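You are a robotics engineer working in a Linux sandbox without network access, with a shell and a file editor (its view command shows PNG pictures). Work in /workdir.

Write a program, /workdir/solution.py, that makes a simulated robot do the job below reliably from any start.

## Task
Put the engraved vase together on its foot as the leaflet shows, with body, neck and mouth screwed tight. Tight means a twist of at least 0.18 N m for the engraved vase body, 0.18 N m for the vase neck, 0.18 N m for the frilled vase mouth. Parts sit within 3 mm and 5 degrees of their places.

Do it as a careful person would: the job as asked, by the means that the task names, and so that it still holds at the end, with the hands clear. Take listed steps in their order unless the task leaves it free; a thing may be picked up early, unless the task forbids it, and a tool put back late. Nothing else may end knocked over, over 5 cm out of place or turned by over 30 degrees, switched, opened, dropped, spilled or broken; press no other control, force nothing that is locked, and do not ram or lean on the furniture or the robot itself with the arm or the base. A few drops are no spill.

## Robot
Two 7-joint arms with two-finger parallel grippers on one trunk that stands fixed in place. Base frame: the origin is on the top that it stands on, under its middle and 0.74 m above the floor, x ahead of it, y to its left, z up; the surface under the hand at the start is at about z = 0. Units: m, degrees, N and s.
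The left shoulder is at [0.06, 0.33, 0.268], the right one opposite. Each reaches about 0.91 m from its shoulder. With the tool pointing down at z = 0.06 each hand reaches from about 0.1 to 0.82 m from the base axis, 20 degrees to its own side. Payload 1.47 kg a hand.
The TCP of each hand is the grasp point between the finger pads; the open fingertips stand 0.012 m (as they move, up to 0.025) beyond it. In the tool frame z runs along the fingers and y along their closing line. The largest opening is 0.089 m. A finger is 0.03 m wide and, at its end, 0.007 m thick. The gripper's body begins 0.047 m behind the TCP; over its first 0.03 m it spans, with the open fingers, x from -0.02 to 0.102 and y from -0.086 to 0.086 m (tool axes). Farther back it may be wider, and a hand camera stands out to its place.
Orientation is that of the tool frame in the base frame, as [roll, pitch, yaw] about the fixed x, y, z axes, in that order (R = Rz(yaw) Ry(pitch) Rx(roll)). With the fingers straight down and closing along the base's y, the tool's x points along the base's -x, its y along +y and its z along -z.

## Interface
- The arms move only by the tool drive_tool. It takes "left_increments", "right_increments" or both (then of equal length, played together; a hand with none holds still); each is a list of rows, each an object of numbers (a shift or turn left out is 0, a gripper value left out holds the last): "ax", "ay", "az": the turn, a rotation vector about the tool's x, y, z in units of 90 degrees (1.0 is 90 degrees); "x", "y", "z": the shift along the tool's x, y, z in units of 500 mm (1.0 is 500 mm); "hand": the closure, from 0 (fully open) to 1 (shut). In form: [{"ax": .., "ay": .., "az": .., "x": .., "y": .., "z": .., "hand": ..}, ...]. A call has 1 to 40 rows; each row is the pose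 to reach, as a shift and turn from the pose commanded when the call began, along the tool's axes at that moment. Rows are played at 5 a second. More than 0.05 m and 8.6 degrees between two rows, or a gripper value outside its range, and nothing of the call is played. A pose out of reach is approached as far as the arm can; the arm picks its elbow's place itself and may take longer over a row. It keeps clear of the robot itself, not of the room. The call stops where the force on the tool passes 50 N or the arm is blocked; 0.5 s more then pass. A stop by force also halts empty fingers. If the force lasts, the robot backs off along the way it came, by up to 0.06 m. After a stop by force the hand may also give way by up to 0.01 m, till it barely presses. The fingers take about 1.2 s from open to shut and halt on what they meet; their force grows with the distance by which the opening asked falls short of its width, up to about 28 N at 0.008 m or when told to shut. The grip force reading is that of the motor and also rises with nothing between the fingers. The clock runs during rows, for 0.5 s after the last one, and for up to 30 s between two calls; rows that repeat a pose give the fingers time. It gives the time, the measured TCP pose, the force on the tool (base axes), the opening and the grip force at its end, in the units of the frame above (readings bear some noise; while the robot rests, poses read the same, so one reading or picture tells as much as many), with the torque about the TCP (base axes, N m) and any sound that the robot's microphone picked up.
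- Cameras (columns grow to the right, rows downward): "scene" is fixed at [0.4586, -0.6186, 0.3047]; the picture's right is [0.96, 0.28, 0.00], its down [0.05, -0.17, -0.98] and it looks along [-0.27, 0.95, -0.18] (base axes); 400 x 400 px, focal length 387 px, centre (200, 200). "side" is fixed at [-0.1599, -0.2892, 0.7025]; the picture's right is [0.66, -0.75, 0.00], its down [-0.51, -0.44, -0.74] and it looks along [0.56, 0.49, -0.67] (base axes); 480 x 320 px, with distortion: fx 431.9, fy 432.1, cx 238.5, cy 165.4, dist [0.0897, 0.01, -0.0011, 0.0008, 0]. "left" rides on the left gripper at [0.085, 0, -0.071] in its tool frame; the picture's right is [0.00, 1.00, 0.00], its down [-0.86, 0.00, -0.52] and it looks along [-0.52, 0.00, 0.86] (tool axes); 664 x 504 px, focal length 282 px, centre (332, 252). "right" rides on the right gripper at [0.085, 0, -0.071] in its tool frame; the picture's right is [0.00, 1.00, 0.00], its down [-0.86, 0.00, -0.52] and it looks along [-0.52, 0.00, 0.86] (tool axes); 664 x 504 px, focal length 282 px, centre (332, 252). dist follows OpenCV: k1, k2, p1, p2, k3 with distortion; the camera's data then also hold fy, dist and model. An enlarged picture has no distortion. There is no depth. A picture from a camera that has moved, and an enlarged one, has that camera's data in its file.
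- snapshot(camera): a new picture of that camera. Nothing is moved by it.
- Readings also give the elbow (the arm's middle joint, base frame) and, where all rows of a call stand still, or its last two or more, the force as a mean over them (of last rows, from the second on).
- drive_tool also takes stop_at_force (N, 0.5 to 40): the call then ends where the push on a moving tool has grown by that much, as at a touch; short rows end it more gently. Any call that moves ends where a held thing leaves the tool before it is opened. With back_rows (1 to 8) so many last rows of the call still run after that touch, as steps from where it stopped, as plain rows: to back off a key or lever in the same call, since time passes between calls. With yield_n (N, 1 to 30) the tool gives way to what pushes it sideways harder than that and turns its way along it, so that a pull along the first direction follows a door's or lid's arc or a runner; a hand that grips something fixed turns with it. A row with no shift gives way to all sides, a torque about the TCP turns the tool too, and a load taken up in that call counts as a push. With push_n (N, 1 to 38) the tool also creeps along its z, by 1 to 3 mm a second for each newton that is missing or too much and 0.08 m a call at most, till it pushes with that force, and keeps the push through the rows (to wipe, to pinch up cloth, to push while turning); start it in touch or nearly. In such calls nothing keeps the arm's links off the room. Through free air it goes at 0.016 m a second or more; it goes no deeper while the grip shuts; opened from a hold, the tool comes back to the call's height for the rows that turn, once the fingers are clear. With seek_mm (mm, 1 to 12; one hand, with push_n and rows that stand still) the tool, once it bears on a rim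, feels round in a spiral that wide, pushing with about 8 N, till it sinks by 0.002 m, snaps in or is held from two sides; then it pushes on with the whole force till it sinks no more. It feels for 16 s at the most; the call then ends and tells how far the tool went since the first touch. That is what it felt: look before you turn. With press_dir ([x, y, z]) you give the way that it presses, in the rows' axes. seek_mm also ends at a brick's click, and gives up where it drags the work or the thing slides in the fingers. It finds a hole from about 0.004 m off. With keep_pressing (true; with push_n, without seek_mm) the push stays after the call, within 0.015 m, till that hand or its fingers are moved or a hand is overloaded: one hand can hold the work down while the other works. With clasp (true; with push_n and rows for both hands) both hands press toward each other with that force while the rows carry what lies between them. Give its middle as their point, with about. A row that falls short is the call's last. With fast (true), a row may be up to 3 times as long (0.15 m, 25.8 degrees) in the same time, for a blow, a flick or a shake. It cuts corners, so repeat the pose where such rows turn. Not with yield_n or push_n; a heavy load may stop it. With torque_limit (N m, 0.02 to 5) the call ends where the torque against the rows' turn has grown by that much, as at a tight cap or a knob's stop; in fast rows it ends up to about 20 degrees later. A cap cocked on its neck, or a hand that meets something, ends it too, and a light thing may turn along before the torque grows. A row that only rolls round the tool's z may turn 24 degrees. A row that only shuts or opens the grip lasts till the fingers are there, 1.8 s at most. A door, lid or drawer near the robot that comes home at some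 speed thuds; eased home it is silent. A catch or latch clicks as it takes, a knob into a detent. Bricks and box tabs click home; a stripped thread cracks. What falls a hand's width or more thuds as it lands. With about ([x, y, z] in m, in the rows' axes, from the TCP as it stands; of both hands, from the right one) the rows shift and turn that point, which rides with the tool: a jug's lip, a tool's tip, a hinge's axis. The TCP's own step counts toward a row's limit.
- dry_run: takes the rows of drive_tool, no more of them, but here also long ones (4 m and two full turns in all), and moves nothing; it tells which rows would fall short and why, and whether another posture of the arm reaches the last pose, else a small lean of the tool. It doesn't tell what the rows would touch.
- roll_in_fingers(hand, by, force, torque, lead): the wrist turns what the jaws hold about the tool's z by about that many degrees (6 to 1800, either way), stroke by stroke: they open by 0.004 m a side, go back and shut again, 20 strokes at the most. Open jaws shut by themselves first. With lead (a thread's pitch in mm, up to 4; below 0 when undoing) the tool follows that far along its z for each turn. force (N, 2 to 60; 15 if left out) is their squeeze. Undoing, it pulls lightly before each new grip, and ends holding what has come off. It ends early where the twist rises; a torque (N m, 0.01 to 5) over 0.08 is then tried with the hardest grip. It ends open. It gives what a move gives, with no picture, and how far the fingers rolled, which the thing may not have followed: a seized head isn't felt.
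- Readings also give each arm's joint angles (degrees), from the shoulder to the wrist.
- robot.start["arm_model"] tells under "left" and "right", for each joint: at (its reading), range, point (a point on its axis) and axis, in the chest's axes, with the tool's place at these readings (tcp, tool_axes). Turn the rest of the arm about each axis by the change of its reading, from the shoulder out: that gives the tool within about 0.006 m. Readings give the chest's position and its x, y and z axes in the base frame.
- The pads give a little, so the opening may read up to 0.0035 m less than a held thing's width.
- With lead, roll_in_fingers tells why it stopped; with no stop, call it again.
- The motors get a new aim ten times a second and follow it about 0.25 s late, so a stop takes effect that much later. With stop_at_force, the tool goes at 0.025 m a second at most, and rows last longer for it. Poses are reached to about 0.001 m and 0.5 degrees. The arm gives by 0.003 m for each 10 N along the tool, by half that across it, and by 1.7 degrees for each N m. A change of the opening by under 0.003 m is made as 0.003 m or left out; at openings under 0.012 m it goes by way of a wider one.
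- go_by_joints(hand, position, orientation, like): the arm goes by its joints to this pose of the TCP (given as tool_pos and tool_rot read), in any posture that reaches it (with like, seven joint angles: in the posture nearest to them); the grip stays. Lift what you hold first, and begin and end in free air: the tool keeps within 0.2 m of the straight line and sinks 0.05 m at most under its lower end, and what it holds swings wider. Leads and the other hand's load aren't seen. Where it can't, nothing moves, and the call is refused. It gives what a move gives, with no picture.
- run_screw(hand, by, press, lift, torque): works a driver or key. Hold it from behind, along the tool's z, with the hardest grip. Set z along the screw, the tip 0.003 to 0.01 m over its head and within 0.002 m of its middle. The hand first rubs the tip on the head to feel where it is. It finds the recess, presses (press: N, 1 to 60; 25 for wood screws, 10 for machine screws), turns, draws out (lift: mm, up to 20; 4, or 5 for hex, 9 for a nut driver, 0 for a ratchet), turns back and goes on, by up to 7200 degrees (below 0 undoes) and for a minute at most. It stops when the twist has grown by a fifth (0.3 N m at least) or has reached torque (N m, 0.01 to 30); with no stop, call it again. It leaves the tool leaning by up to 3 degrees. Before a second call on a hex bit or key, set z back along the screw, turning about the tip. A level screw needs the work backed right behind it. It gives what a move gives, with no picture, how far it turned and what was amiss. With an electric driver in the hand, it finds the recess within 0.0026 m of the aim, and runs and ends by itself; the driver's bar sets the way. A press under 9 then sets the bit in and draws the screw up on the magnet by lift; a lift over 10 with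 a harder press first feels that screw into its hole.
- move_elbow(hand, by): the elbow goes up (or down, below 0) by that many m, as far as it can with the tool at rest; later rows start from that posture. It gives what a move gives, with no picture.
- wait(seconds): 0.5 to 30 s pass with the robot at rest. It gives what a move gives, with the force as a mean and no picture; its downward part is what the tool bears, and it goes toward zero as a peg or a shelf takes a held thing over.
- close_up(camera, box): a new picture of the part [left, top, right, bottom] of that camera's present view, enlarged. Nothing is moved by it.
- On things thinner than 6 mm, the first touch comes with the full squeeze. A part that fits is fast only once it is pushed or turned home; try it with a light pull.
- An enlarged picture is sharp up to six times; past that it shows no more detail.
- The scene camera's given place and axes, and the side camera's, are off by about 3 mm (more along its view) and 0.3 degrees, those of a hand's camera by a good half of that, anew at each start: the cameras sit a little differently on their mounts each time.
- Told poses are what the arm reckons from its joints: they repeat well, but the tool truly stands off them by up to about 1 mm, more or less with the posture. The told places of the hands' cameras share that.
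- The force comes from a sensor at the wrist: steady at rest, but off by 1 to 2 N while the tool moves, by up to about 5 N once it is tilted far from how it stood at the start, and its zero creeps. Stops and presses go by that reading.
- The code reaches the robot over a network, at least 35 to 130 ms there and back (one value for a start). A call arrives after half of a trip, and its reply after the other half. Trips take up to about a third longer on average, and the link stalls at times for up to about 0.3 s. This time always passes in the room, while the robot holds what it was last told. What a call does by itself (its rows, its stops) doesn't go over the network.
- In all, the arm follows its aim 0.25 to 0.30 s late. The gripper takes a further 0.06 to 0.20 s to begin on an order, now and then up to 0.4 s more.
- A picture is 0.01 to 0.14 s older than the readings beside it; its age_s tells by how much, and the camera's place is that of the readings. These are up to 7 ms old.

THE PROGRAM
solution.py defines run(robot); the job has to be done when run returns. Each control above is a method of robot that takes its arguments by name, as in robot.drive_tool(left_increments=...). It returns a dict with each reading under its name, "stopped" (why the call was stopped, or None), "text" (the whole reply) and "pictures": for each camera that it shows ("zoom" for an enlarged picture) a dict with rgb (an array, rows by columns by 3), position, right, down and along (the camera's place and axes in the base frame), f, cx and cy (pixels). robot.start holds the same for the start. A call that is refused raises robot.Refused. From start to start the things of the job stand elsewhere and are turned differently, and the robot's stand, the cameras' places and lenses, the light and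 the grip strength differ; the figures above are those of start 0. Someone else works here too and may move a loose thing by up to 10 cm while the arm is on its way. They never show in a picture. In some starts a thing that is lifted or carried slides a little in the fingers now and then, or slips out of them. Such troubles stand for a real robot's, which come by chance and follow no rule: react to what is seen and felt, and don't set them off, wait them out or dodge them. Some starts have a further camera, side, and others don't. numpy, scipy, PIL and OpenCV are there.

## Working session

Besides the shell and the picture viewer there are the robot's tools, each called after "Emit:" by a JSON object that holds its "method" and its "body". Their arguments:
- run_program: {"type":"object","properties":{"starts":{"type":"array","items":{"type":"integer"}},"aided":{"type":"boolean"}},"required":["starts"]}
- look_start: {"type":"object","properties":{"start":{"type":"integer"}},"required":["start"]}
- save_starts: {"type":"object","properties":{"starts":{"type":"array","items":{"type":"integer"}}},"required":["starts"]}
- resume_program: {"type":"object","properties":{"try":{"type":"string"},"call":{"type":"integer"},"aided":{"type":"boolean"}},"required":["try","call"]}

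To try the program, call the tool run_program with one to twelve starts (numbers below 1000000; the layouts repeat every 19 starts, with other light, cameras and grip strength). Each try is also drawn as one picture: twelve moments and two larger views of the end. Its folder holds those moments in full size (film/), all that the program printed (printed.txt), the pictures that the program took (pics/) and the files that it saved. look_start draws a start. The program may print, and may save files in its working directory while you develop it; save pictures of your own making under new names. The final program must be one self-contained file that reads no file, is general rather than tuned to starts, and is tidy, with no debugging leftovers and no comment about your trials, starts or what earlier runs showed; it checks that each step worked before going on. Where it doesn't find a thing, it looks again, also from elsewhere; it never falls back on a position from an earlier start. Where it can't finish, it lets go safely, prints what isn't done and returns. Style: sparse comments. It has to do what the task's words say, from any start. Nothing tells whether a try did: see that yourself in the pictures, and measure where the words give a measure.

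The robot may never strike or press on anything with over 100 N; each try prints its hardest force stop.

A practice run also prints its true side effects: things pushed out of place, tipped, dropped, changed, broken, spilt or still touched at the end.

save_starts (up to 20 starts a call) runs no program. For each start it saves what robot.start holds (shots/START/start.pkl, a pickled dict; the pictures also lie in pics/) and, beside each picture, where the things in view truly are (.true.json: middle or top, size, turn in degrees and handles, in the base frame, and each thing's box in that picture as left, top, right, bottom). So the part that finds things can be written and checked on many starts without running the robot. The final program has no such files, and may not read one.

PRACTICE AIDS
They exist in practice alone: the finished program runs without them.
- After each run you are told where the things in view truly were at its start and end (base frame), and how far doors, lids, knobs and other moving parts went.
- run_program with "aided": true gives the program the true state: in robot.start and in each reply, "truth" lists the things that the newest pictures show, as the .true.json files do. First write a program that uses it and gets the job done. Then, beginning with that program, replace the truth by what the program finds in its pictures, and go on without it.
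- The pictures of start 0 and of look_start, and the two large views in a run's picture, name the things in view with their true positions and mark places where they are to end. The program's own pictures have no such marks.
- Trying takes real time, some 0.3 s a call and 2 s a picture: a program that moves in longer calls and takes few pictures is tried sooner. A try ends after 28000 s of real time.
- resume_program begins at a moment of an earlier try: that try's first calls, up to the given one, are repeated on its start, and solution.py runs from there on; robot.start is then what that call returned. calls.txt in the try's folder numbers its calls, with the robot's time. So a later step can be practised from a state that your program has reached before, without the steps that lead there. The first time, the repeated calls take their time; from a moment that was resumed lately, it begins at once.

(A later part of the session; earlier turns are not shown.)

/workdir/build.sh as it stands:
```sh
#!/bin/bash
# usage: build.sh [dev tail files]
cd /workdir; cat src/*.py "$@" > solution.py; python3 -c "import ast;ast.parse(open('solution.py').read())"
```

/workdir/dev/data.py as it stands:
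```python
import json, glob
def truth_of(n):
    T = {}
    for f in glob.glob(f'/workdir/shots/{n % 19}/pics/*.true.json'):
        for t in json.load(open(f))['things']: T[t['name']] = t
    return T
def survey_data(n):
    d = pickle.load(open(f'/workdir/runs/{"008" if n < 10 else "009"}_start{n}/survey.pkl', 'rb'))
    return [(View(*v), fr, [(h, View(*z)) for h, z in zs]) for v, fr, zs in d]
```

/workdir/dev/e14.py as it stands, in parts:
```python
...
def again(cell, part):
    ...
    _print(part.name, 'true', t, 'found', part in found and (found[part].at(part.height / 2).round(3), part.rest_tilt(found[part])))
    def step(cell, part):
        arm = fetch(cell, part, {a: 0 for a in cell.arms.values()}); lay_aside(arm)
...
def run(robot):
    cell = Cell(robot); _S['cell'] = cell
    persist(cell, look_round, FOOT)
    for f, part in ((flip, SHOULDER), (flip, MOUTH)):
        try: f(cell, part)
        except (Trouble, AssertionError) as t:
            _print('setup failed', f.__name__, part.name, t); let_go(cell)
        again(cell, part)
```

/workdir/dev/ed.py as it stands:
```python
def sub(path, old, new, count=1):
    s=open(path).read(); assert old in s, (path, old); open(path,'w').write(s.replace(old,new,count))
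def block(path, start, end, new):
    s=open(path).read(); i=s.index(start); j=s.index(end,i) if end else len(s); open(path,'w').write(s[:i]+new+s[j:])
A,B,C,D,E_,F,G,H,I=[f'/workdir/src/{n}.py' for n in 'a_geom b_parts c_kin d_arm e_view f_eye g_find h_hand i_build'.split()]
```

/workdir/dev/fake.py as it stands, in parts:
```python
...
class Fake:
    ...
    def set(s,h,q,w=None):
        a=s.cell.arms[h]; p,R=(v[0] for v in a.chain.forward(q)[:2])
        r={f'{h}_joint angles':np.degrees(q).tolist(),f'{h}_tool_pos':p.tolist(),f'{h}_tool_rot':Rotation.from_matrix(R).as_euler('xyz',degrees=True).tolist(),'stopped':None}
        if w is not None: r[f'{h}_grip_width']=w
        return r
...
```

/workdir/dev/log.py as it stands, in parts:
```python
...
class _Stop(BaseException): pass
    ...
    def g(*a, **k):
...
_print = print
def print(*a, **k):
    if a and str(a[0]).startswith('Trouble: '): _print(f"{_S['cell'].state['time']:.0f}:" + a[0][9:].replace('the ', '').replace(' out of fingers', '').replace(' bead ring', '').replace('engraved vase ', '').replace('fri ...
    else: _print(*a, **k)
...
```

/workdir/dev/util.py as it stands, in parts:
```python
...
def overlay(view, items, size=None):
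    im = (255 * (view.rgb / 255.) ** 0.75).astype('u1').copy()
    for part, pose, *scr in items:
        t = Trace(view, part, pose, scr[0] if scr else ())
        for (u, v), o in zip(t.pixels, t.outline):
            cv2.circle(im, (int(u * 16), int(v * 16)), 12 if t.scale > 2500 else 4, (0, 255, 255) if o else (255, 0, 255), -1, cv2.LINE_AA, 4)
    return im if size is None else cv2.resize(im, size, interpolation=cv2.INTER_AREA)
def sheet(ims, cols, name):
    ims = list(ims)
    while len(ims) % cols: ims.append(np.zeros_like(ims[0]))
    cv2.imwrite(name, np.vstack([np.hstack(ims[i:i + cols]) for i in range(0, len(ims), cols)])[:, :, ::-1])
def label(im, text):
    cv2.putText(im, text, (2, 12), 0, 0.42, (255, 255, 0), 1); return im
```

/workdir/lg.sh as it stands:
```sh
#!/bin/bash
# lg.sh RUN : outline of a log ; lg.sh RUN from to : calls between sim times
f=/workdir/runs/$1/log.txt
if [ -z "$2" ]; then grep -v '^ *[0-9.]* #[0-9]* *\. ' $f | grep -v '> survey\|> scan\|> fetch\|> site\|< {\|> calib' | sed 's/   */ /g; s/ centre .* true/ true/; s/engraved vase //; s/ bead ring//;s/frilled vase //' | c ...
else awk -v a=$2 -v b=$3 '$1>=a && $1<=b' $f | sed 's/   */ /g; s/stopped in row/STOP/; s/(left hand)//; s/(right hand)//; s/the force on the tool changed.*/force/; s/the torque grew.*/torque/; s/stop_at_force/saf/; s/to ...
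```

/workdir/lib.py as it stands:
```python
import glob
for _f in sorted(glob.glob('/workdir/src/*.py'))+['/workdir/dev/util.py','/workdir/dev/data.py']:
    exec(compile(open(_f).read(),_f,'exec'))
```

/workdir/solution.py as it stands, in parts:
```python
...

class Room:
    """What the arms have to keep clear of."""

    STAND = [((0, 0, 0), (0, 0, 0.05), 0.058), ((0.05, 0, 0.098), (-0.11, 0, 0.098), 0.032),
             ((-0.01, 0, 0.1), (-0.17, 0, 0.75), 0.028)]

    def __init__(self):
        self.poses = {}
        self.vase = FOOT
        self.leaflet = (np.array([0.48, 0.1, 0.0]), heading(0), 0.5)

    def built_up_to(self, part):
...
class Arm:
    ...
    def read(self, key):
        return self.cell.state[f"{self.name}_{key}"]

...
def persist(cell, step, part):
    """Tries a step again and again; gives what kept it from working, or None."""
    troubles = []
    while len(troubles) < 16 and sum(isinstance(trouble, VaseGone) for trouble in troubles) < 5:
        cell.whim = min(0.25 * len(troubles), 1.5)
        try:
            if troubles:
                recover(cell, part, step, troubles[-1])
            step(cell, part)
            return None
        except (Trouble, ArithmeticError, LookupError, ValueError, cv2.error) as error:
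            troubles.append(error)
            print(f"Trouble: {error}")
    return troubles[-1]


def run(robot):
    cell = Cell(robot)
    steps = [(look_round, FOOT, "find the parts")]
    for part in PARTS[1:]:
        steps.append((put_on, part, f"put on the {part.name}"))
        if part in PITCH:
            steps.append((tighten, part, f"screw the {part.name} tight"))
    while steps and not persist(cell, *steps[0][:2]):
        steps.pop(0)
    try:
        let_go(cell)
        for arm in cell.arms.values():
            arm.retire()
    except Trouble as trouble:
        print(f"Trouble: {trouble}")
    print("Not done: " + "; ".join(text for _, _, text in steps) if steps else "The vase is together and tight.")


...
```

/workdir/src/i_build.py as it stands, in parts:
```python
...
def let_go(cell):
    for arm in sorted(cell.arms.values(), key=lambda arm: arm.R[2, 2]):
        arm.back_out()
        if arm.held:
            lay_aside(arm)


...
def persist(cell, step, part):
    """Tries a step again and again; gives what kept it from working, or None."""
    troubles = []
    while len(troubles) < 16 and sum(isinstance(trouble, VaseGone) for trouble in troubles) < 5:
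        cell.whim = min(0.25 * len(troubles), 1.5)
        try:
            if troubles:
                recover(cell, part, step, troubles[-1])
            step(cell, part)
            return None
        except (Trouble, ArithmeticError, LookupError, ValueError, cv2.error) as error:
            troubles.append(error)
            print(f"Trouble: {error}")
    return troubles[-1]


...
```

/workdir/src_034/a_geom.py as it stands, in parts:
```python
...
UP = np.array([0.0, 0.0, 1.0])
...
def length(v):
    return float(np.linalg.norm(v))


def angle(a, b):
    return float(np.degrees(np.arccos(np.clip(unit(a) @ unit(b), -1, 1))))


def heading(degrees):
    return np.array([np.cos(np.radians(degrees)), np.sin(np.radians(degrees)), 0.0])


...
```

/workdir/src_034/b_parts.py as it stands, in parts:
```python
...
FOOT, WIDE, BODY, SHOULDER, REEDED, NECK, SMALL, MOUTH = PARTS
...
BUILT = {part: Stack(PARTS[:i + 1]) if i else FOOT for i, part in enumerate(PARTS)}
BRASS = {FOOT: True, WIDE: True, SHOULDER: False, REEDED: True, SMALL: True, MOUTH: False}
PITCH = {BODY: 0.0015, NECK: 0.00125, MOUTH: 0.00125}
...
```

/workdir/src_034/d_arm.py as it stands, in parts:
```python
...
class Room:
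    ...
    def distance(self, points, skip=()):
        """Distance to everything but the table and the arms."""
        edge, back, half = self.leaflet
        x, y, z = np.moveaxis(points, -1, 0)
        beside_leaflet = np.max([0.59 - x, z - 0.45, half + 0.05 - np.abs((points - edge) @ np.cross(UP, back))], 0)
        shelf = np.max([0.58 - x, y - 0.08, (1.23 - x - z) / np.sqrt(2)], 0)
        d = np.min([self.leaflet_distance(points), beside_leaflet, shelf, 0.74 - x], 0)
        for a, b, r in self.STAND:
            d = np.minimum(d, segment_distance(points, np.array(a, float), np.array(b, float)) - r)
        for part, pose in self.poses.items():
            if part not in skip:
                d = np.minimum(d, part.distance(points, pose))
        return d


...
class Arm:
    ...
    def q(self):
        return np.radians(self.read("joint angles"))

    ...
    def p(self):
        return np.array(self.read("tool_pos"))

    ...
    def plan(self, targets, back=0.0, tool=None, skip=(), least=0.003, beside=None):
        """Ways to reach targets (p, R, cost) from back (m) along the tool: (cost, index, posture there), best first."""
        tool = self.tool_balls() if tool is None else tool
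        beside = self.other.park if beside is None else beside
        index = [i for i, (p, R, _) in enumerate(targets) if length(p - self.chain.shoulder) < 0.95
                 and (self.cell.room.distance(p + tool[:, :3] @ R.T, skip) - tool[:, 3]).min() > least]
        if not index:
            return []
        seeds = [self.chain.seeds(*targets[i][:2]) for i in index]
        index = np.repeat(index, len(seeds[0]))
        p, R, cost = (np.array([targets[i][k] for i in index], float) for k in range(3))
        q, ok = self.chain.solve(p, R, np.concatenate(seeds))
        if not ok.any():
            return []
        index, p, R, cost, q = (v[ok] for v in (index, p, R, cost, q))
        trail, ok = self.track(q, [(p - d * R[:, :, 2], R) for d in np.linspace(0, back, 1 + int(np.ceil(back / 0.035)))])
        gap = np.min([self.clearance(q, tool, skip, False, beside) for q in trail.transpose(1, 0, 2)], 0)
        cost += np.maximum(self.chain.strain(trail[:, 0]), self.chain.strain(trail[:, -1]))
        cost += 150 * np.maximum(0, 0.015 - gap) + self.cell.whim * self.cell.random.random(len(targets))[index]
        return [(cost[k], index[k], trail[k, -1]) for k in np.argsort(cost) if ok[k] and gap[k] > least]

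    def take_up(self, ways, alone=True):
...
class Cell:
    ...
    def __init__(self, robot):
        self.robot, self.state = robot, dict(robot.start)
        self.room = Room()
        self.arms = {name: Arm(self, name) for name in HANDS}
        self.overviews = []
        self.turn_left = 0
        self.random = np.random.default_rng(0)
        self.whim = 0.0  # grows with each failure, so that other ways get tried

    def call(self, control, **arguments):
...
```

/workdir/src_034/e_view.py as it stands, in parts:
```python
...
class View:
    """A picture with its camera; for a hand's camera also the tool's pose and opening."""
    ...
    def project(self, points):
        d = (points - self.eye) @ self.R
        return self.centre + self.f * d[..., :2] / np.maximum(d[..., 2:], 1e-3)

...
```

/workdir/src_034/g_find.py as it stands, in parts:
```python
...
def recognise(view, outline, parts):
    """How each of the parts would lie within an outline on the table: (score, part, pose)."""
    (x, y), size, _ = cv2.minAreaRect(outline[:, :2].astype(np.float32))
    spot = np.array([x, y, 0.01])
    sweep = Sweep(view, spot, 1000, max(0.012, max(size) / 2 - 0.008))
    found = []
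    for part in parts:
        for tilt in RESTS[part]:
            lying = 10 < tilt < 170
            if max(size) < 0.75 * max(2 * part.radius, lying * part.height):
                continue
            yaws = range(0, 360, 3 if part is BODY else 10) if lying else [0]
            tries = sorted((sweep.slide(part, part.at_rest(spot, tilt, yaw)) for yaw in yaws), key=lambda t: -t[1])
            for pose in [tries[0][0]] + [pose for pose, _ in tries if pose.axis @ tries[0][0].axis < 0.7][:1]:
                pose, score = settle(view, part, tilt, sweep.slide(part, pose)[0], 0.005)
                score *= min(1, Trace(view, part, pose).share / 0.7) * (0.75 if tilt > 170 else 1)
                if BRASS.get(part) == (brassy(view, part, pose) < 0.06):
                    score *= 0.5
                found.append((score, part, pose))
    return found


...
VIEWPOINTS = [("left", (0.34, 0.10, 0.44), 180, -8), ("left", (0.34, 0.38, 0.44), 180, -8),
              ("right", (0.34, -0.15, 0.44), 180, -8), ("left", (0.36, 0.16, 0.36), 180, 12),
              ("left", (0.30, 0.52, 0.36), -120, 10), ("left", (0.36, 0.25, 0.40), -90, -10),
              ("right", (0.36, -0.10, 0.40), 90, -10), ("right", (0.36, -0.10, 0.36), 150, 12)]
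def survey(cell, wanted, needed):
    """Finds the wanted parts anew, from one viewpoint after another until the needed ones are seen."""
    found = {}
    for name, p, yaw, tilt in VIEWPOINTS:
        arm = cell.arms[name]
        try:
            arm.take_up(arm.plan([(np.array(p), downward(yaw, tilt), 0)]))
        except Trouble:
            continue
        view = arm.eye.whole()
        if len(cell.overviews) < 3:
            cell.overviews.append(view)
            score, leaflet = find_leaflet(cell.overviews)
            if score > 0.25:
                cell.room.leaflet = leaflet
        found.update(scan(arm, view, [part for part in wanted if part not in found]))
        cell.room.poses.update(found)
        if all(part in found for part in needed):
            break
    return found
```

View /workdir/v/ud1.png

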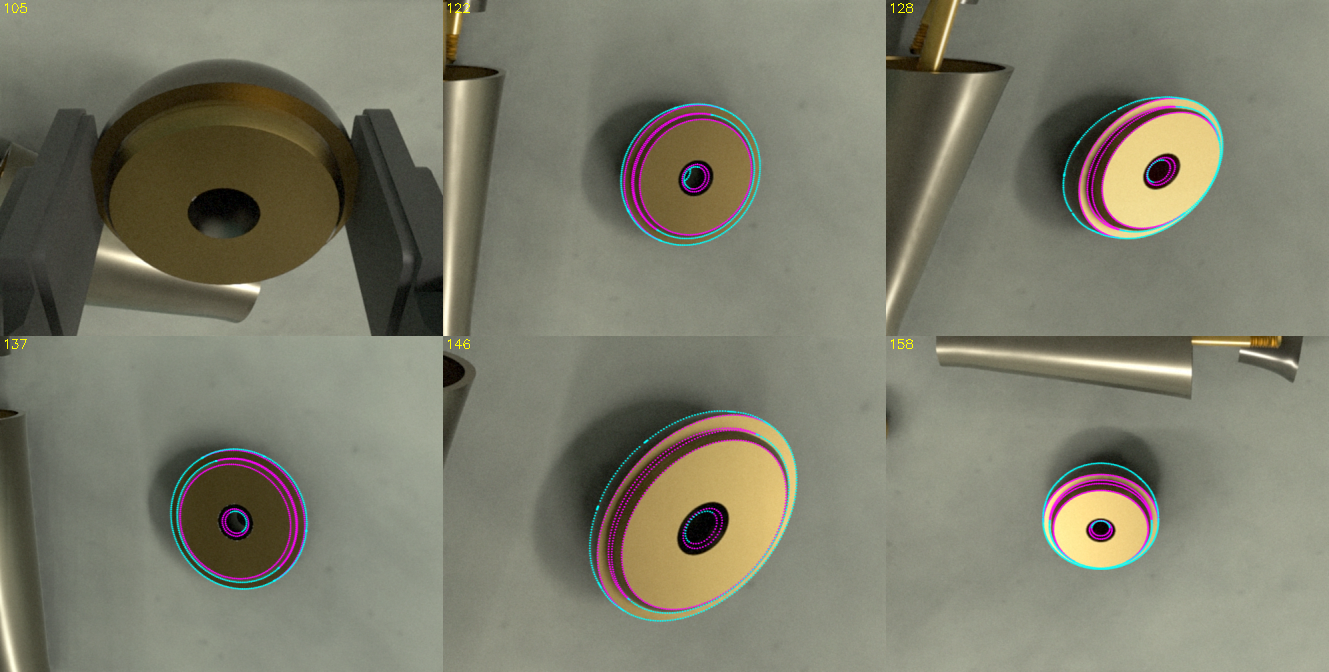

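```bash
cd /workdir && python3 - <<'E'
import sys; sys.path.insert(0,'dev')
from ed import *
sub(B,"BRASS = {FOOT: True, WIDE: True, SHOULDER: False, REEDED: True, SMALL: True, MOUTH: False}",
"# Whether a part shows brass or copper from above, by its tilt.\nBRASS = {(FOOT, 0): True, (WIDE, 0): True, (SHOULDER, 0): False, (SHOULDER, 180): True, (REEDED, 0): True,\n         (SMALL, 0): True, (MOUTH, 0): False}")
sub(G,"BRASS.get(part) ==","BRASS.get((part, tilt)) ==")
f='/workdir/dev/e14.py'
sub(f,"""        try: f(cell, part)
        except (Trouble, AssertionError) as t:
            _print('setup failed', f.__name__, part.name, t); let_go(cell)
""","""        for k in range(4):
            cell.whim = 0.5 * k
            try: f(cell, part); break
            except (Trouble, AssertionError) as t:
                _print('setup failed', part.name, t); let_go(cell); survey(cell, [part], [part])
""")
sub(f,"    def step(cell, part):","    if part not in found: return\n    def step(cell, part):")
E
./build.sh dev/util.py dev/log.py dev/e14.py
```

```text
(no output)
```

Emit:
{"method": "run_program", "body": {"starts": [9,12], "aided": true}}

```text
start 9: the program ran to its end; ended at 786 s after 469 calls; force stops 0; side effects: none; picture: runs/039_start9/film.png
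truly, at the start (base frame, m): vase foot middle [0.408, 0.265, 0.019], turned -104.0 degrees; wide bead ring middle [0.321, 0.243, 0.006], turned -149.0 degrees; vase shoulder middle [0.403, -0.003, 0.013], turned 123.0 degrees; reeded bead ring middle [0.351, 0.346, 0.005], turned 49.0 degrees; small bead ring middle [0.238, 0.002, 0.006], turned -8.0 degrees; engraved vase body middle [0.347, 0.165, 0.025], turned -158.0 degrees; vase neck middle [0.431, 0.059, 0.013], turned -100.0 degrees; frilled vase mouth middle [0.213, 0.153, 0.02], turned -7.0 degrees; leaflet middle [0.649, 0.269, 0.133], turned -96.0 degrees; rouge can middle [0.695, -0.35, 0.021], turned -110.0 degrees
truly, at the end (base frame, m): vase foot middle [0.408, 0.265, 0.019], turned -104.0 degrees; wide bead ring middle [0.321, 0.243, 0.006], turned -149.0 degrees; vase shoulder middle [0.405, -0.073, 0.013], turned -76.0 degrees; reeded bead ring middle [0.351, 0.346, 0.005], turned 49.0 degrees; small bead ring middle [0.238, 0.002, 0.006], turned -8.0 degrees; engraved vase body middle [0.365, 0.081, 0.025], turned 70.0 degrees; vase neck middle [0.431, 0.059, 0.013], turned -100.0 degrees; frilled vase mouth middle [0.433, 0.45, 0.02], turned 177.0 degrees; leaflet middle [0.649, 0.269, 0.133], turned -96.0 degrees; polished show vase middle [0.705, 0.76, 0.201], turned -90.0 degrees
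vase shoulder true [([0.361, -0.044, 0.013], 180)] found (array([ 0.36 , -0.044,  0.012]), 180)
 -> None 240.7
setup failed frilled vase mouth go_by_joints was refused: it found no way there; nothing moved
setup failed frilled vase mouth go_by_joints was refused: it found no way there; nothing moved
frilled vase mouth true [([0.433, 0.45, 0.02], 180)] found (array([0.366, 0.037, 0.019]), 66.9)
476:mouth is not where it was; 497:mouth is not where it was; 518:mouth is not where it was; 540:mouth is not where it was; 562:mouth is not where it was; 584:mouth is not where it was; 598:mouth is not where it was; 611:mouth is not where it was; 632:mouth is not where it was; 653:mouth is not where it was; 674:mouth is not where it was; 695:mouth is not where it was; 717:mouth is not where it was; 739:mouth is not where it was; 762:mouth is not where it was; 785:mouth is not where it was;  -> the frilled vase mouth is not where it was 785.4

start 12: the program ran to its end; ended at 725 s after 516 calls; force stops 0; side effects: none; picture: runs/039_start12/film.png
truly, at the start (base frame, m): vase foot middle [0.2, 0.045, 0.019], turned 77.0 degrees; wide bead ring middle [0.298, 0.096, 0.006], turned 100.0 degrees; vase shoulder middle [0.322, -0.176, 0.013], turned 93.0 degrees; reeded bead ring middle [0.371, 0.196, 0.005], turned 60.0 degrees; small bead ring middle [0.337, 0.005, 0.006], turned 101.0 degrees; engraved vase body middle [0.393, 0.384, 0.025], turned 29.0 degrees; vase neck middle [0.246, -0.059, 0.013], turned 59.0 degrees; frilled vase mouth middle [0.436, 0.096, 0.02], turned -20.0 degrees; leaflet middle [0.619, -0.063, 0.133], turned -88.0 degrees
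truly, at the end (base frame, m): 
vase shoulder true [] found (array([ 0.404, -0.119,  0.012]), 180)
176:vase shoulder slipped; 186:vase shoulder is not where it was; 193:vase shoulder is not where it was; 201:vase shoulder is not where it was; 209:vase shoulder is not where it was; 217:vase shoulder is not where it was; 235:vase shoulder is not where it was; 253:vase shoulder is not where it was; 262:vase shoulder is not where it was; 272:vase shoulder is not where it was; 288:vase shoulder is not where it was; 306:vase shoulder is not where it was; 316:vase shoulder is not where it was; 324:vase shoulder is not where it was; 341:vase shoulder is not where it was; 358:vase shoulder is not where it was;  -> the vase shoulder is not where it was 358.4
setup failed frilled vase mouth go_by_joints was refused: it found no way there; nothing moved
setup failed frilled vase mouth go_by_joints was refused: it found no way there; nothing moved
setup failed frilled vase mouth go_by_joints was refused: it found no way there; nothing moved
frilled vase mouth true [] found (array([ 0.389, -0.212,  0.02 ]), 180)
 -> None 724.8
```

```bash
cd /workdir && W=150 ./lg.sh 039_start12 150 187 | cut -c1-175 | sed 's/ T=\[[^]]*\]//'; grep -n "refused" runs/039_start12/log.txt | wc -l; grep "< {" runs/039_start9/log.txt | sed -n '4,9p' | cut -c1-160
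```

```text
 150.6 #99 . r go_by -> [ 463.5 -433.4 173.8] [-179.9,-1.0,-45.0] j7=31 F=[0.1,0.3,0.3] w=79.2 g=0.1 
 153.1 #100 . r go_by -> [ 269.6 -690.3 240.6] [180.0,-2.0,-59.9] j7=0 F=[0.4,0.3,0.6] w=79.2 g=0.1 
 153.1 #101 > survey 
 155.9 #102 . l go_by -> [457.4 399.8 342.1] [-179.0,-4.3,29.1] j7=-22 F=[-0.1,-0.2,0.2] w=79.6 g=0.0 
 158.5 #103 . l go_by -> [340.3 100.5 439.3] [180.0,-7.9,0.1] j7=-42 F=[0.0,-0.2,0.0] w=79.6 g=0.1 
 158.5 #104 > scan left 
 158.5 #108 < {'vase shoul': [404.2,-119.2]} [ 0.52 -0.066 0. ]
 158.5 #108 > fetch vase shoulder 
 158.5 #108 > shift vase shoulder 
 158.5 #108 > pick left vase shoulder 
 162.0 #109 . l n1 d=[0. 0. 0.] az=0.0 w=80 -> [340.3 100.5 439.4] [180.0,-7.9,0.1] j7=-42 F=[-0.1,-0.2,0.1] w=79.6 g=0.0 
 163.8 #110 . l go_by -> [ 404.3 -118.6 98.5] [-180.0,0.1,-40.0] j7=-13 F=[-0.3,-0.2,-0.3] w=79.2 g=0.0 
 163.8 #111 [9] look_at vase shoulder ([ 405.5 -119.7 25. ] [ 0.003 -0.002 -1. ]) [0.61] centre [ 405.5 -119.7 12.6] true 
 165.8 #112 . l n1 d=[ 1.7 0.1 18.5] az=0.0 w=80 -> [ 405.1 -120.5 82.2] [179.9,0.0,-40.0] j7=-13 F=[0.1,-0.2,0.0] w=79.6 g=0.0 
 169.2 #113 . l n14 d=[-0.2 -0.9 52.2] az=0.0 {'saf': 5} -> [ 406.1 -120.1 29.4] [-180.0,0.0,-40.0] j7=-13 F=[0.0,-0.2,0.1] w=79.6 g=
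 170.6 #114 . l n1 d=[0. 0. 0.] az=0.0 w=46 -> [ 406.2 -120.1 29.6] [179.9,0.0,-39.9] j7=-13 F=[0.1,-0.2,0.5] w=57.5 g=23.6 
 171.5 #115 . l n1 d=[ 0. 0. -20.] az=0.0 -> [ 405.7 -119.7 48.9] [-180.0,0.1,-39.9] j7=-13 F=[0.3,-0.3,-0.7] w=57.5 g=23.7 
 172.5 #116 . l n2 d=[ 0. -0. -40.] az=0.0 -> [ 406.2 -119.9 89.3] [179.9,0.1,-40.0] j7=-13 F=[-0.1,-0.2,-0.7] w=57.5 g=23.5 
 172.5 #117 [10] look_in_hand vase shoulder ([ 405.6 -119.3 84.8] [ 0.002 0.002 -1. ]) [0.58,0.58,0.58,0.58,0.58,0.58,0.29,0.14,0.11,0.08,0.09] centre
 172.5 #117 > hand_over left
 176.1 #118 CALL go_by_joints raised the vase shoulder slipped out of the fingers
 176.1 #118 !! hand_over Trouble('the vase shoulder slipped out of the fingers') 
 176.1 #118 > recover vase shoulder the vase shoulder slipped out of the fingers
 176.1 #118 > survey 
 177.8 #119 . l go_by -> [339.8 99.9 440.7] [179.9,-7.8,-0.1] j7=-43 F=[-0.1,-0.3,0.0] w=46.2 g=0.0 
 177.8 #120 > scan left 
 177.8 #124 < {'vase foot': [200.0,45.1],'reeded bea': [370.7,195.3],'frilled va': [435.0,96.0],'small bead': [336.8,5.5],'vase neck': [245.7,-58.5]} 
 177.8 #124 > fetch vase shoulder 
 177.8 #124 > pick left vase shoulder 
 183.7 #125 . l n1 d=[0. 0. 0.] az=0.0 w=80 -> [339.8 99.6 440.6] [180.0,-7.8,-0.2] j7=-43 F=[-0.1,-0.2,0.2] w=80.2 g=0.1 
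 185.5 #126 . l go_by -> [368.7 -56.9 98.1] [-179.9,0.1,-20.1] j7=-31 F=[0.0,-0.1,0.3] w=80.2 g=0.2 
 185.5 #127 !! look_at Trouble('the vase shoulder is not where it was') 
 185.5 #127 [11] look_at vase shoulder ([377.6 -64.2 -0.3] [-0. 0. 1.]) [0.03] centre [377.6 -64.2 12.1] true 
 185.5 #127 > recover vase shoulder the vase shoulder is not where it was
 185.5 #127 > survey 
23
  367.5 #247    < {'frilled va': [462.6, -207.9]} [0.552 0.284 0.   ]
  450.9 #293    < {} [0.552 0.284 0.   ]
  456.1 #299    < {} [0.552 0.284 0.   ]
  467.4 #307    < {'frilled va': [366.5, 36.9]} [0.552 0.284 0.   ]
  485.6 #315      < {'vase foot': [407.2, 263.9]} [0.552 0.284 0.   ]
  506.4 #326      < {'vase foot': [407.2, 263.9]} [0.552 0.284 0.   ]
```

View /workdir/runs/039_start12/film.png

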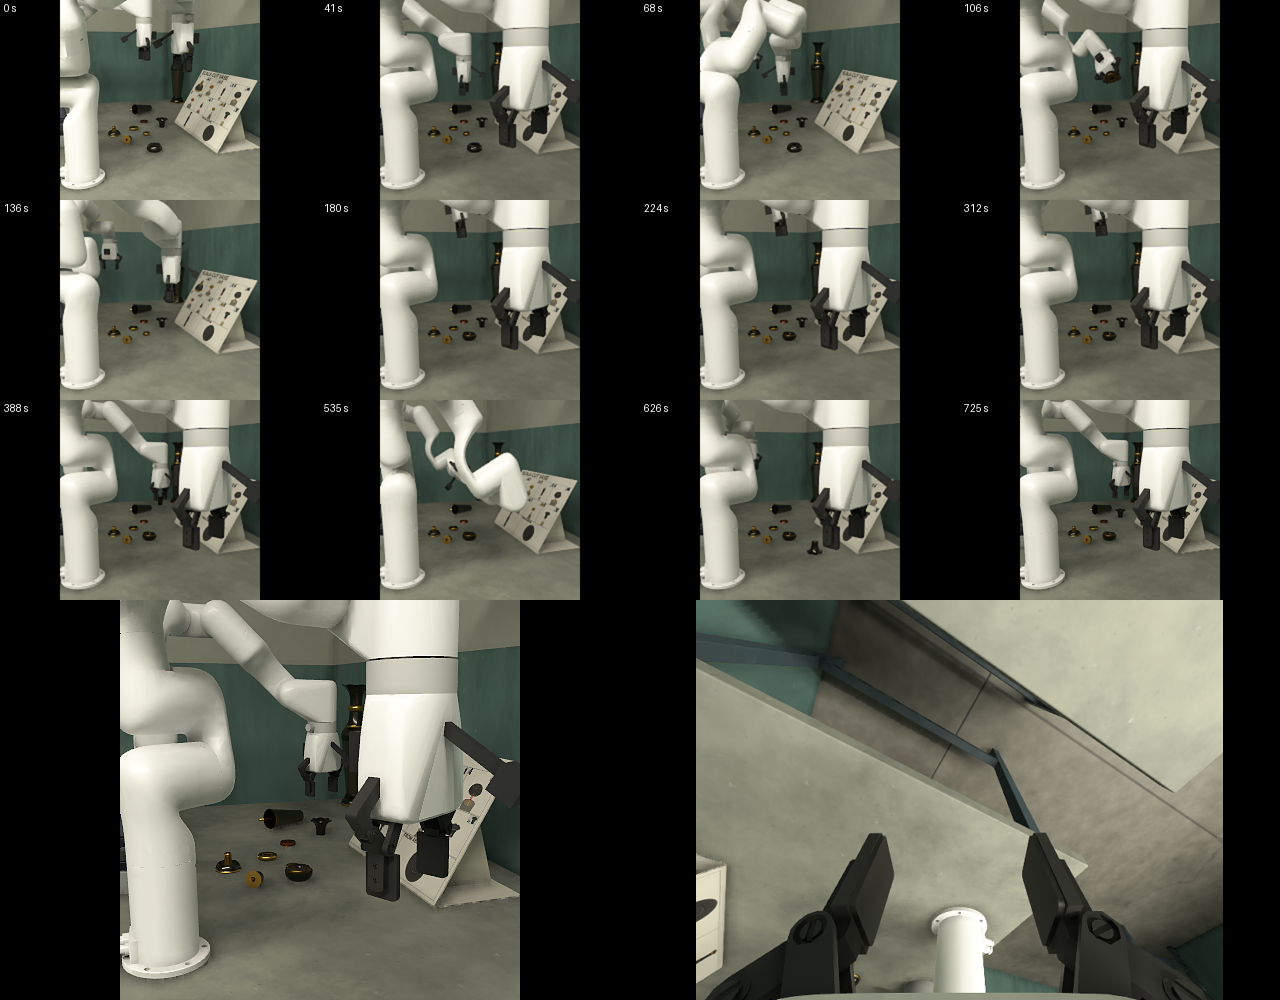

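```bash
cd /workdir && cat > /tmp/ud2.py <<'E'
import sys,json,glob; sys.path.insert(0,'/workdir')
from lib import *
def load(f):
    d=json.load(open(f[:-4]+'.json')); d['rgb']=cv2.imread(f)[:,:,::-1]; return View(d)
ims=[]
def go(run,spot,t0,t1,most):
    times={int(l.split()[0]):float(l.split()[1]) for l in open(f'/workdir/runs/{run}/calls.txt') if l[0].isdigit()}
    k=0; prev=None
    for f in sorted(glob.glob(f'/workdir/runs/{run}/pics/*_zoom.png'),key=lambda f:int(f.split('/')[-1].split('_')[0])):
        n=int(f.split('/')[-1].split('_')[0])
        v=load(f); px=v.project(spot)
        if not (t0<=n<=t1) or length(px-v.size/2)>120 or v.eye[2]<0.3: continue
        outline=np.array([spot+0.032*heading(a) for a in range(0,360,30)])
        r=sorted(recognise(v,outline,[MOUTH,SHOULDER,FOOT,NECK]),key=lambda g:-g[0])
        print(run,n,[(round(s,2),p.name[-5:],round(angle(q.axis,UP))) for s,p,q in r[:5]])
        best=max((g for g in r if g[1] is MOUTH),key=lambda g:g[0])
        ims.append(label(overlay(v,[(MOUTH,best[2])],(332,252)),f'{n}')); k+=1
        if k>=most: break
go('039_start9',np.array([0.433,0.45,0.01]),300,900,3)
go('039_start12',np.array([0.389,-0.212,0.01]),300,900,3)
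go('039_start9',np.array([0.213,0.153,0.01]),0,20,1)
go('039_start12',np.array([0.436,0.096,0.01]),0,20,1)
sheet(ims[:8],4,'/workdir/v/ud2.png')
E
python3 /tmp/ud2.py
```

```text
039_start9 335 [(0.36, 'mouth', 180), (0.25, ' neck', 100), (0.25, 'mouth', 67), (0.21, 'mouth', 67), (0.19, ' neck', 100)]
039_start9 341 [(0.35, 'mouth', 180), (0.34, ' foot', 0), (0.22, ' neck', 0), (0.22, ' neck', 100), (0.2, 'ulder', 0)]
039_start12 463 [(0.3, 'mouth', 180), (0.24, 'mouth', 67), (0.2, ' foot', 0), (0.2, ' neck', 100), (0.17, ' neck', 100)]
039_start12 477 [(0.27, 'mouth', 179), (0.26, ' neck', 0), (0.24, 'ulder', 0), (0.24, ' foot', 0), (0.2, 'ulder', 180)]
039_start12 498 [(0.31, 'mouth', 180), (0.25, ' neck', 100), (0.22, ' neck', 100), (0.22, ' foot', 0), (0.21, 'mouth', 67)]
039_start9 6 [(0.53, 'mouth', 0), (0.29, 'ulder', 0), (0.22, ' neck', 100), (0.22, 'mouth', 66), (0.21, ' neck', 0)]
039_start12 15 [(0.63, 'mouth', 0), (0.21, 'ulder', 0), (0.15, ' neck', 100), (0.15, 'mouth', 180), (0.15, ' neck', 0)]
```

View /workdir/v/ud2.png

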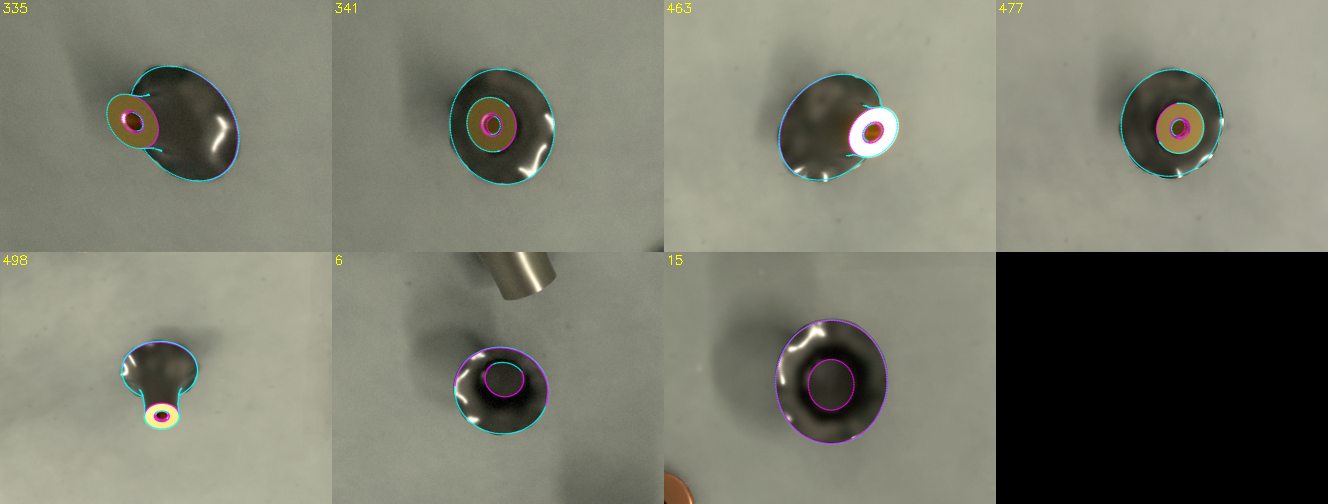

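```bash
cd /workdir && python3 - <<'E'
import sys; sys.path.insert(0,'dev')
from ed import *
sub(G," * (0.75 if tilt > 170 else 1)","")
sub(G,"""    found = {}
    for name, p, yaw, tilt in VIEWPOINTS:
""","""    found, first = {}, max(cell.failures - 1, 0) % len(VIEWPOINTS)
    for name, p, yaw, tilt in VIEWPOINTS[first:] + VIEWPOINTS[:first]:
""")
sub(D,"        self.whim = 0.0  # grows with each failure, so that other ways get tried\n","        self.failures = 0  # of the step in hand; the more there are, the more other ways get tried\n")
sub(D,"""        cost += 150 * np.maximum(0, 0.015 - gap) + self.cell.whim * self.cell.random.random(len(targets))[index]
""","""        cost += 150 * np.maximum(0, 0.015 - gap)
        cost += min(0.25 * self.cell.failures, 1.5) * self.cell.random.random(len(targets))[index]
""")
sub(I,"        cell.whim = min(0.25 * len(troubles), 1.5)\n","        cell.failures = len(troubles)\n")
sub('/workdir/dev/e14.py',"cell.whim = 0.5 * k","cell.failures = 2 * k")
E
cat > /tmp/ud3.py <<'E'
import sys,json,glob,re; sys.path.insert(0,'/workdir')
from lib import *
def load(f):
    d=json.load(open(f[:-4]+'.json')); d['rgb']=cv2.imread(f)[:,:,::-1]; return View(d)
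for s in range(int(sys.argv[1]),210,2):
    run=f'034_start{s}'; T={t['name']:t for t in truth_of(s%19).values()}
    fs=[f for f in sorted(glob.glob(f'/workdir/runs/{run}/pics/0[012]?_zoom.png'))]
    vs=[v for v in map(load,fs) if v.eye[2]>0.4]; o=[]
    for part in (MOUTH,SHOULDER,FOOT,WIDE):
        spot=np.array(T[part.name]['centre'])*[1,1,0]+0.01*UP
        v=min(vs,key=lambda v:length(v.project(spot)-v.size/2))
        if length(v.project(spot)-v.size/2)>120: continue
        r=recognise(v,np.array([spot+(part.radius+.003)*heading(a) for a in range(0,360,30)]),list({MOUTH,SHOULDER,part}))
        own=max(g[0] for g in r if g[1] is part and g[2].axis[2]>0.9); ud=max(g[0] for g in r if g[2].axis[2]<-0.9)
        o.append(f'{part.name[-5:]} {own:.2f}/{ud:.2f}')
    print(s,*o)
E
export OMP_NUM_THREADS=1; python3 /tmp/ud3.py 200 > /tmp/a.txt 2>&1 & python3 /tmp/ud3.py 201 > /tmp/b.txt 2>&1; wait; cat /tmp/a.txt /tmp/b.txt
```

```text
200 mouth 0.43/0.23 ulder 0.65/0.34  foot 0.64/0.35  ring 0.75/0.17
202 mouth 0.60/0.23 ulder 0.76/0.23  foot 0.76/0.40  ring 0.85/0.16
204 mouth 0.56/0.14 ulder 0.76/0.23  foot 0.70/0.35  ring 0.77/0.15
206 mouth 0.52/0.27 ulder 0.66/0.30  foot 0.65/0.31  ring 0.57/0.13
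208 mouth 0.48/0.21 ulder 0.70/0.29  foot 0.76/0.32  ring 0.68/0.18
201 mouth 0.54/0.22 ulder 0.65/0.26  foot 0.65/0.38  ring 0.68/0.13
203 mouth 0.43/0.22 ulder 0.66/0.35  foot 0.69/0.33  ring 0.77/0.13
205 mouth 0.45/0.20 ulder 0.81/0.38  foot 0.78/0.35  ring 0.79/0.20
207 mouth 0.62/0.21 ulder 0.59/0.25  foot 0.74/0.40  ring 0.72/0.15
209 mouth 0.44/0.22 ulder 0.56/0.29  foot 0.77/0.38  ring 0.77/0.19
```

```bash
cd /workdir && cat > fk2.sh <<'E'
#!/bin/bash
cd /workdir; export OMP_NUM_THREADS=1 OPENBLAS_NUM_THREADS=1
python3 dev/fake.py $1 $2 $3 2 > /tmp/g0_$1.txt 2>&1 & python3 dev/fake.py $1 $(($2+1)) $3 2 > /tmp/g1_$1.txt 2>&1; wait
cat /tmp/g0_$1.txt /tmp/g1_$1.txt > /tmp/g_$1.txt; wc -l < /tmp/g_$1.txt; grep -v '|OK 2 $' /tmp/g_$1.txt | cut -c1-330
E
chmod +x fk2.sh; ./fk2.sh m 19 95; ./fk2.sh d 0 57
```

```text
Still running in the background as job /tmp/bash_jobs.1000/ded3c24264ec (pid 9260).
```

```bash
cd /workdir; J=/tmp/bash_jobs.1000/ded3c24264ec; ls $J; cat $J/stdout; wc -l /tmp/g0_* /tmp/g1_*; ps aux | grep fake.py | grep -v grep | cut -c1-150
```

```text
pid
stderr
stdout
waiter
76
8 3 71s moves 99 89 ['body', 'neck', 'neck'] vase neck@[ 0.16 -0.11]/None|OK 2 ['screw_home/take_hold:gap -0.002', 'screw_home:gap -0.002', 'back_out:gap -0.002']
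2 4 37s moves 79 81 ['body', 'neck', 'neck', 'neck', 'neck', 'neck', 'neck', 'neck', 'neck', 'neck', 'neck', 'neck', 'neck', 'neck', 'neck', 'neck', 'neck'] vase neck@[ 0.52 -0.19]/None|no hand can take the vase neck as it lies/put_on/fetch/shift/shift|Not done: put on the vase neck; screw the vase neck tight; p 18 
8 4 32s moves 92 89 ['body', 'neck', 'neck'] engraved vase body@[0.29 0.5 ]/None|OK 2 ['screw_home/take_hold:gap -0.002', 'screw_home:gap -0.002', 'back_out:gap -0.002']
   22 /tmp/g0_d.txt
   38 /tmp/g0_m.txt
   19 /tmp/g1_d.txt
   38 /tmp/g1_m.txt
  117 total
```

```bash
J=/tmp/bash_jobs.1000/ded3c24264ec; for i in $(seq 55); do [ -f $J/rc ] && break; sleep 10; done; tail -n +5 $J/stdout; cd /workdir; python3 - <<'E'
import sys; sys.path.insert(0,'/workdir')
from lib import *
for t in truth_of(2).values(): print(t['name'],t['centre'],t['yaw'])
E
```

```text
57
5 1 14s moves 94 94 ['body', 'neck', 'mouth', 'mouth', 'mouth', 'mouth', 'mouth', 'mouth', 'mouth', 'mouth', 'mouth', 'mouth', 'mouth', 'mouth', 'mouth', 'mouth', 'mouth', 'mouth'] frilled vase mouth@[0.54 0.51]/180|no hand can take the frilled vase mouth as it lies/put_on/fetch/shift/shift|Not done: put on the frilled vase mout
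10 2 23s moves 102 100 ['foot', 'body', 'neck', 'mouth', 'mouth', 'mouth', 'mouth', 'mouth', 'mouth', 'mouth', 'mouth', 'mouth', 'mouth', 'mouth', 'mouth', 'mouth', 'mouth', 'mouth', 'mouth'] frilled vase mouth@[0.19 0.41]/180|no hand can take the frilled vase mouth as it lies/put_on/fetch/shift/shift|Not done: put on the frille
16 1 28s moves 105 101 ['foot', 'body', 'neck', 'neck', 'mouth', 'mouth', 'mouth', 'mouth', 'mouth', 'mouth', 'mouth', 'mouth', 'mouth', 'mouth', 'mouth', 'mouth', 'mouth', 'mouth', 'mouth', 'mouth'] frilled vase mouth@[0.09 0.2 ]/180|no hand can take the frilled vase mouth as it lies/put_on/fetch/shift/shift|Not done: put on th
vase foot [0.248, -0.04, 0.019] 177.0
wide bead ring [0.451, 0.203, 0.006] -161.0
vase shoulder [0.462, 0.041, 0.013] -66.0
reeded bead ring [0.219, 0.099, 0.005] 10.0
small bead ring [0.121, -0.072, 0.006] 22.0
engraved vase body [0.341, 0.142, 0.025] -58.0
vase neck [0.454, -0.12, 0.013] -88.0
frilled vase mouth [0.391, 0.305, 0.02] 85.0
rouge can [0.695, -0.4, 0.021] -110.0
leaflet [0.637, 0.104, 0.133] -89.0
```

```bash
cd /workdir; python3 - <<'E'
import sys,glob,json
seen={}
for f in glob.glob('/workdir/shots/*/pics/*.true.json')+glob.glob('/workdir/shots/*/*.true.json'):
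    d=json.load(open(f)); d=d if isinstance(d,list) else d.get('things',d.get('truth',[]))
    for t in d:
        if 'bead' not in t['name'] and not any(w in t['name'] for w in ('foot','body','neck','mouth','shoulder','leaflet')):
            seen.setdefault(t['name'],set()).add((t['centre'][0],t['centre'][1],tuple(t['size'])))
for k,v in seen.items(): print(k,{x[2] for x in v},sorted({x[0] for x in v}),min(x[1] for x in v),max(x[1] for x in v))
E
sed -i 's/np.max(\[0.59 - x, z - 0.45/np.max([0.60 - x, z - 0.45/' src/d_arm.py; OMP_NUM_THREADS=1 python3 dev/fake.py m 78 79 | cut -c1-300
```

```text
polished show vase {(0.098, 0.098, 0.401)} [0.655, 0.705] 0.61 0.81
rouge can {(0.087, 0.087, 0.042)} [0.645, 0.695] -0.45 -0.35
2 4 13s moves 73 80 ['body', 'neck'] vase neck@[ 0.52 -0.19]/None|OK 2 
```

```bash
cd /workdir && python3 - <<'E'
import sys; sys.path.insert(0,'dev')
from ed import *
sub(D,"        self.leaflet = (np.array([0.48, 0.1, 0.0]), heading(0), 0.5)\n",
"        # Front edge, backward direction and half width; until it is seen, the whole back of the table is shunned.\n        self.leaflet = (np.array([0.48, 0.1, 0.0]), heading(0), 0.5)\n")
sub(D,'''class Room:
''','''SETBACKS = (Trouble, ArithmeticError, LookupError, ValueError, cv2.error)


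class Room:
''')
sub(I,"        except (Trouble, ArithmeticError, LookupError, ValueError, cv2.error) as error:","        except SETBACKS as error:")
sub(I,"""    except Trouble as trouble:
        print(f"Trouble: {trouble}")
    print("Not done""","""    except SETBACKS as error:
        print(f"Trouble: {error}")
    print("Not done""")
s=open(A).read()
if not s.startswith('"""'):
    open(A,'w').write('''"""Puts the engraved vase together on its foot and screws body, neck and mouth tight.

The parts are found by laying their turned outlines on the hand cameras' pictures. Each is taken from
above, stood up first if it lies, and slipped onto its stud. The body is tightened while it presses the
foot on the table; neck and mouth are tightened while the other hand holds the body.
"""
'''+s)
E
./build.sh && python3 - <<'E'
import ast,re,collections
s=open('/workdir/solution.py').read(); t=ast.parse(s)
names=collections.Counter(re.findall(r'[A-Za-z_]\w*',s))
defs=[n.name for n in ast.walk(t) if isinstance(n,(ast.FunctionDef,ast.ClassDef))]+[x.id for n in t.body if isinstance(n,ast.Assign) for tg in n.targets for x in ast.walk(tg) if isinstance(x,ast.Name)]
print('unused',[d for d in defs if names[d]<2 and not d.startswith('__')])
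for f in ast.walk(t):
    if isinstance(f,ast.FunctionDef):
        st={x.id for x in ast.walk(f) if isinstance(x,ast.Name) and isinstance(x.ctx,ast.Store)}|{a.arg for a in f.args.args}
        ld={x.id for x in ast.walk(f) if isinstance(x,ast.Name) and isinstance(x.ctx,ast.Load)}
        u=st-ld-{'_','self','cls'}
        if u: print('unused local',f.name,u)
attrs={x.attr for x in ast.walk(t) if isinstance(x,ast.Attribute) and isinstance(x.ctx,ast.Store)}-{x.attr for x in ast.walk(t) if isinstance(x,ast.Attribute) and isinstance(x.ctx,ast.Load)}
print('unused attrs',attrs)
print('long',[(i+1,len(l)) for i,l in enumerate(s.split('\n')) if len(l)>120], len(s.split('\n')))
print([w for w in ('truth','open(','pickle','whim','/workdir') if w in s])
print('\n'.join(l.strip() for l in s.split('\n') if '#' in l and '-----' not in l))
E
```

```text
unused []
unused local start_thread {'part'}
unused attrs set()
long [(252, 135), (284, 123), (423, 127), (519, 122), (580, 128), (589, 124), (951, 124), (966, 121), (1040, 123), (1176, 128), (1180, 124), (1275, 122), (1340, 123), (1495, 123), (1543, 122)] 1880
[]
# Height of each part's underside in the finished vase, and of the stud's tip that it goes onto.
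# Whether a part shows brass or copper from above, by its tilt.
THREAD = 1080  # degrees from a thread's first touch to the seat
# Taken from above: the fingertips' height over the part's underside, and its width there.
# The tilts at which a part can rest on the table.
# Taken at a slant: the heights at which the pads may bear, and how deep between them that spot may lie.
# Front edge, backward direction and half width; until it is seen, the whole back of the table is shunned.
# Extra room kept from each ball of the other arm, and what a turn of each joint counts on a route.
TUCKED = [(-12, 0, 128, 0, 62), (-12, 0, 110, 0, 80), (-40, 0, 132, 0, 88)]  # joints 2 to 6
self.failures = 0  # of the step in hand; the more there are, the more other ways get tried
# The leans to a part's axis at which it is taken, by its tilt of rest.
# The twist aimed at (N m) and the least that is accepted. The mouth's twist also passes through the neck's thread.
STROKE = 130  # degrees of wrist roll to either side
# For tightening: the TCP's height over the part's underside, the part's width, and the push (N).
# The body is pushed by the palm on its rod, so that the table holds the foot; the neck on its flare.
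PRESS_REACH = 0.32  # nearer to its base, an arm chatters when it pushes hard
```

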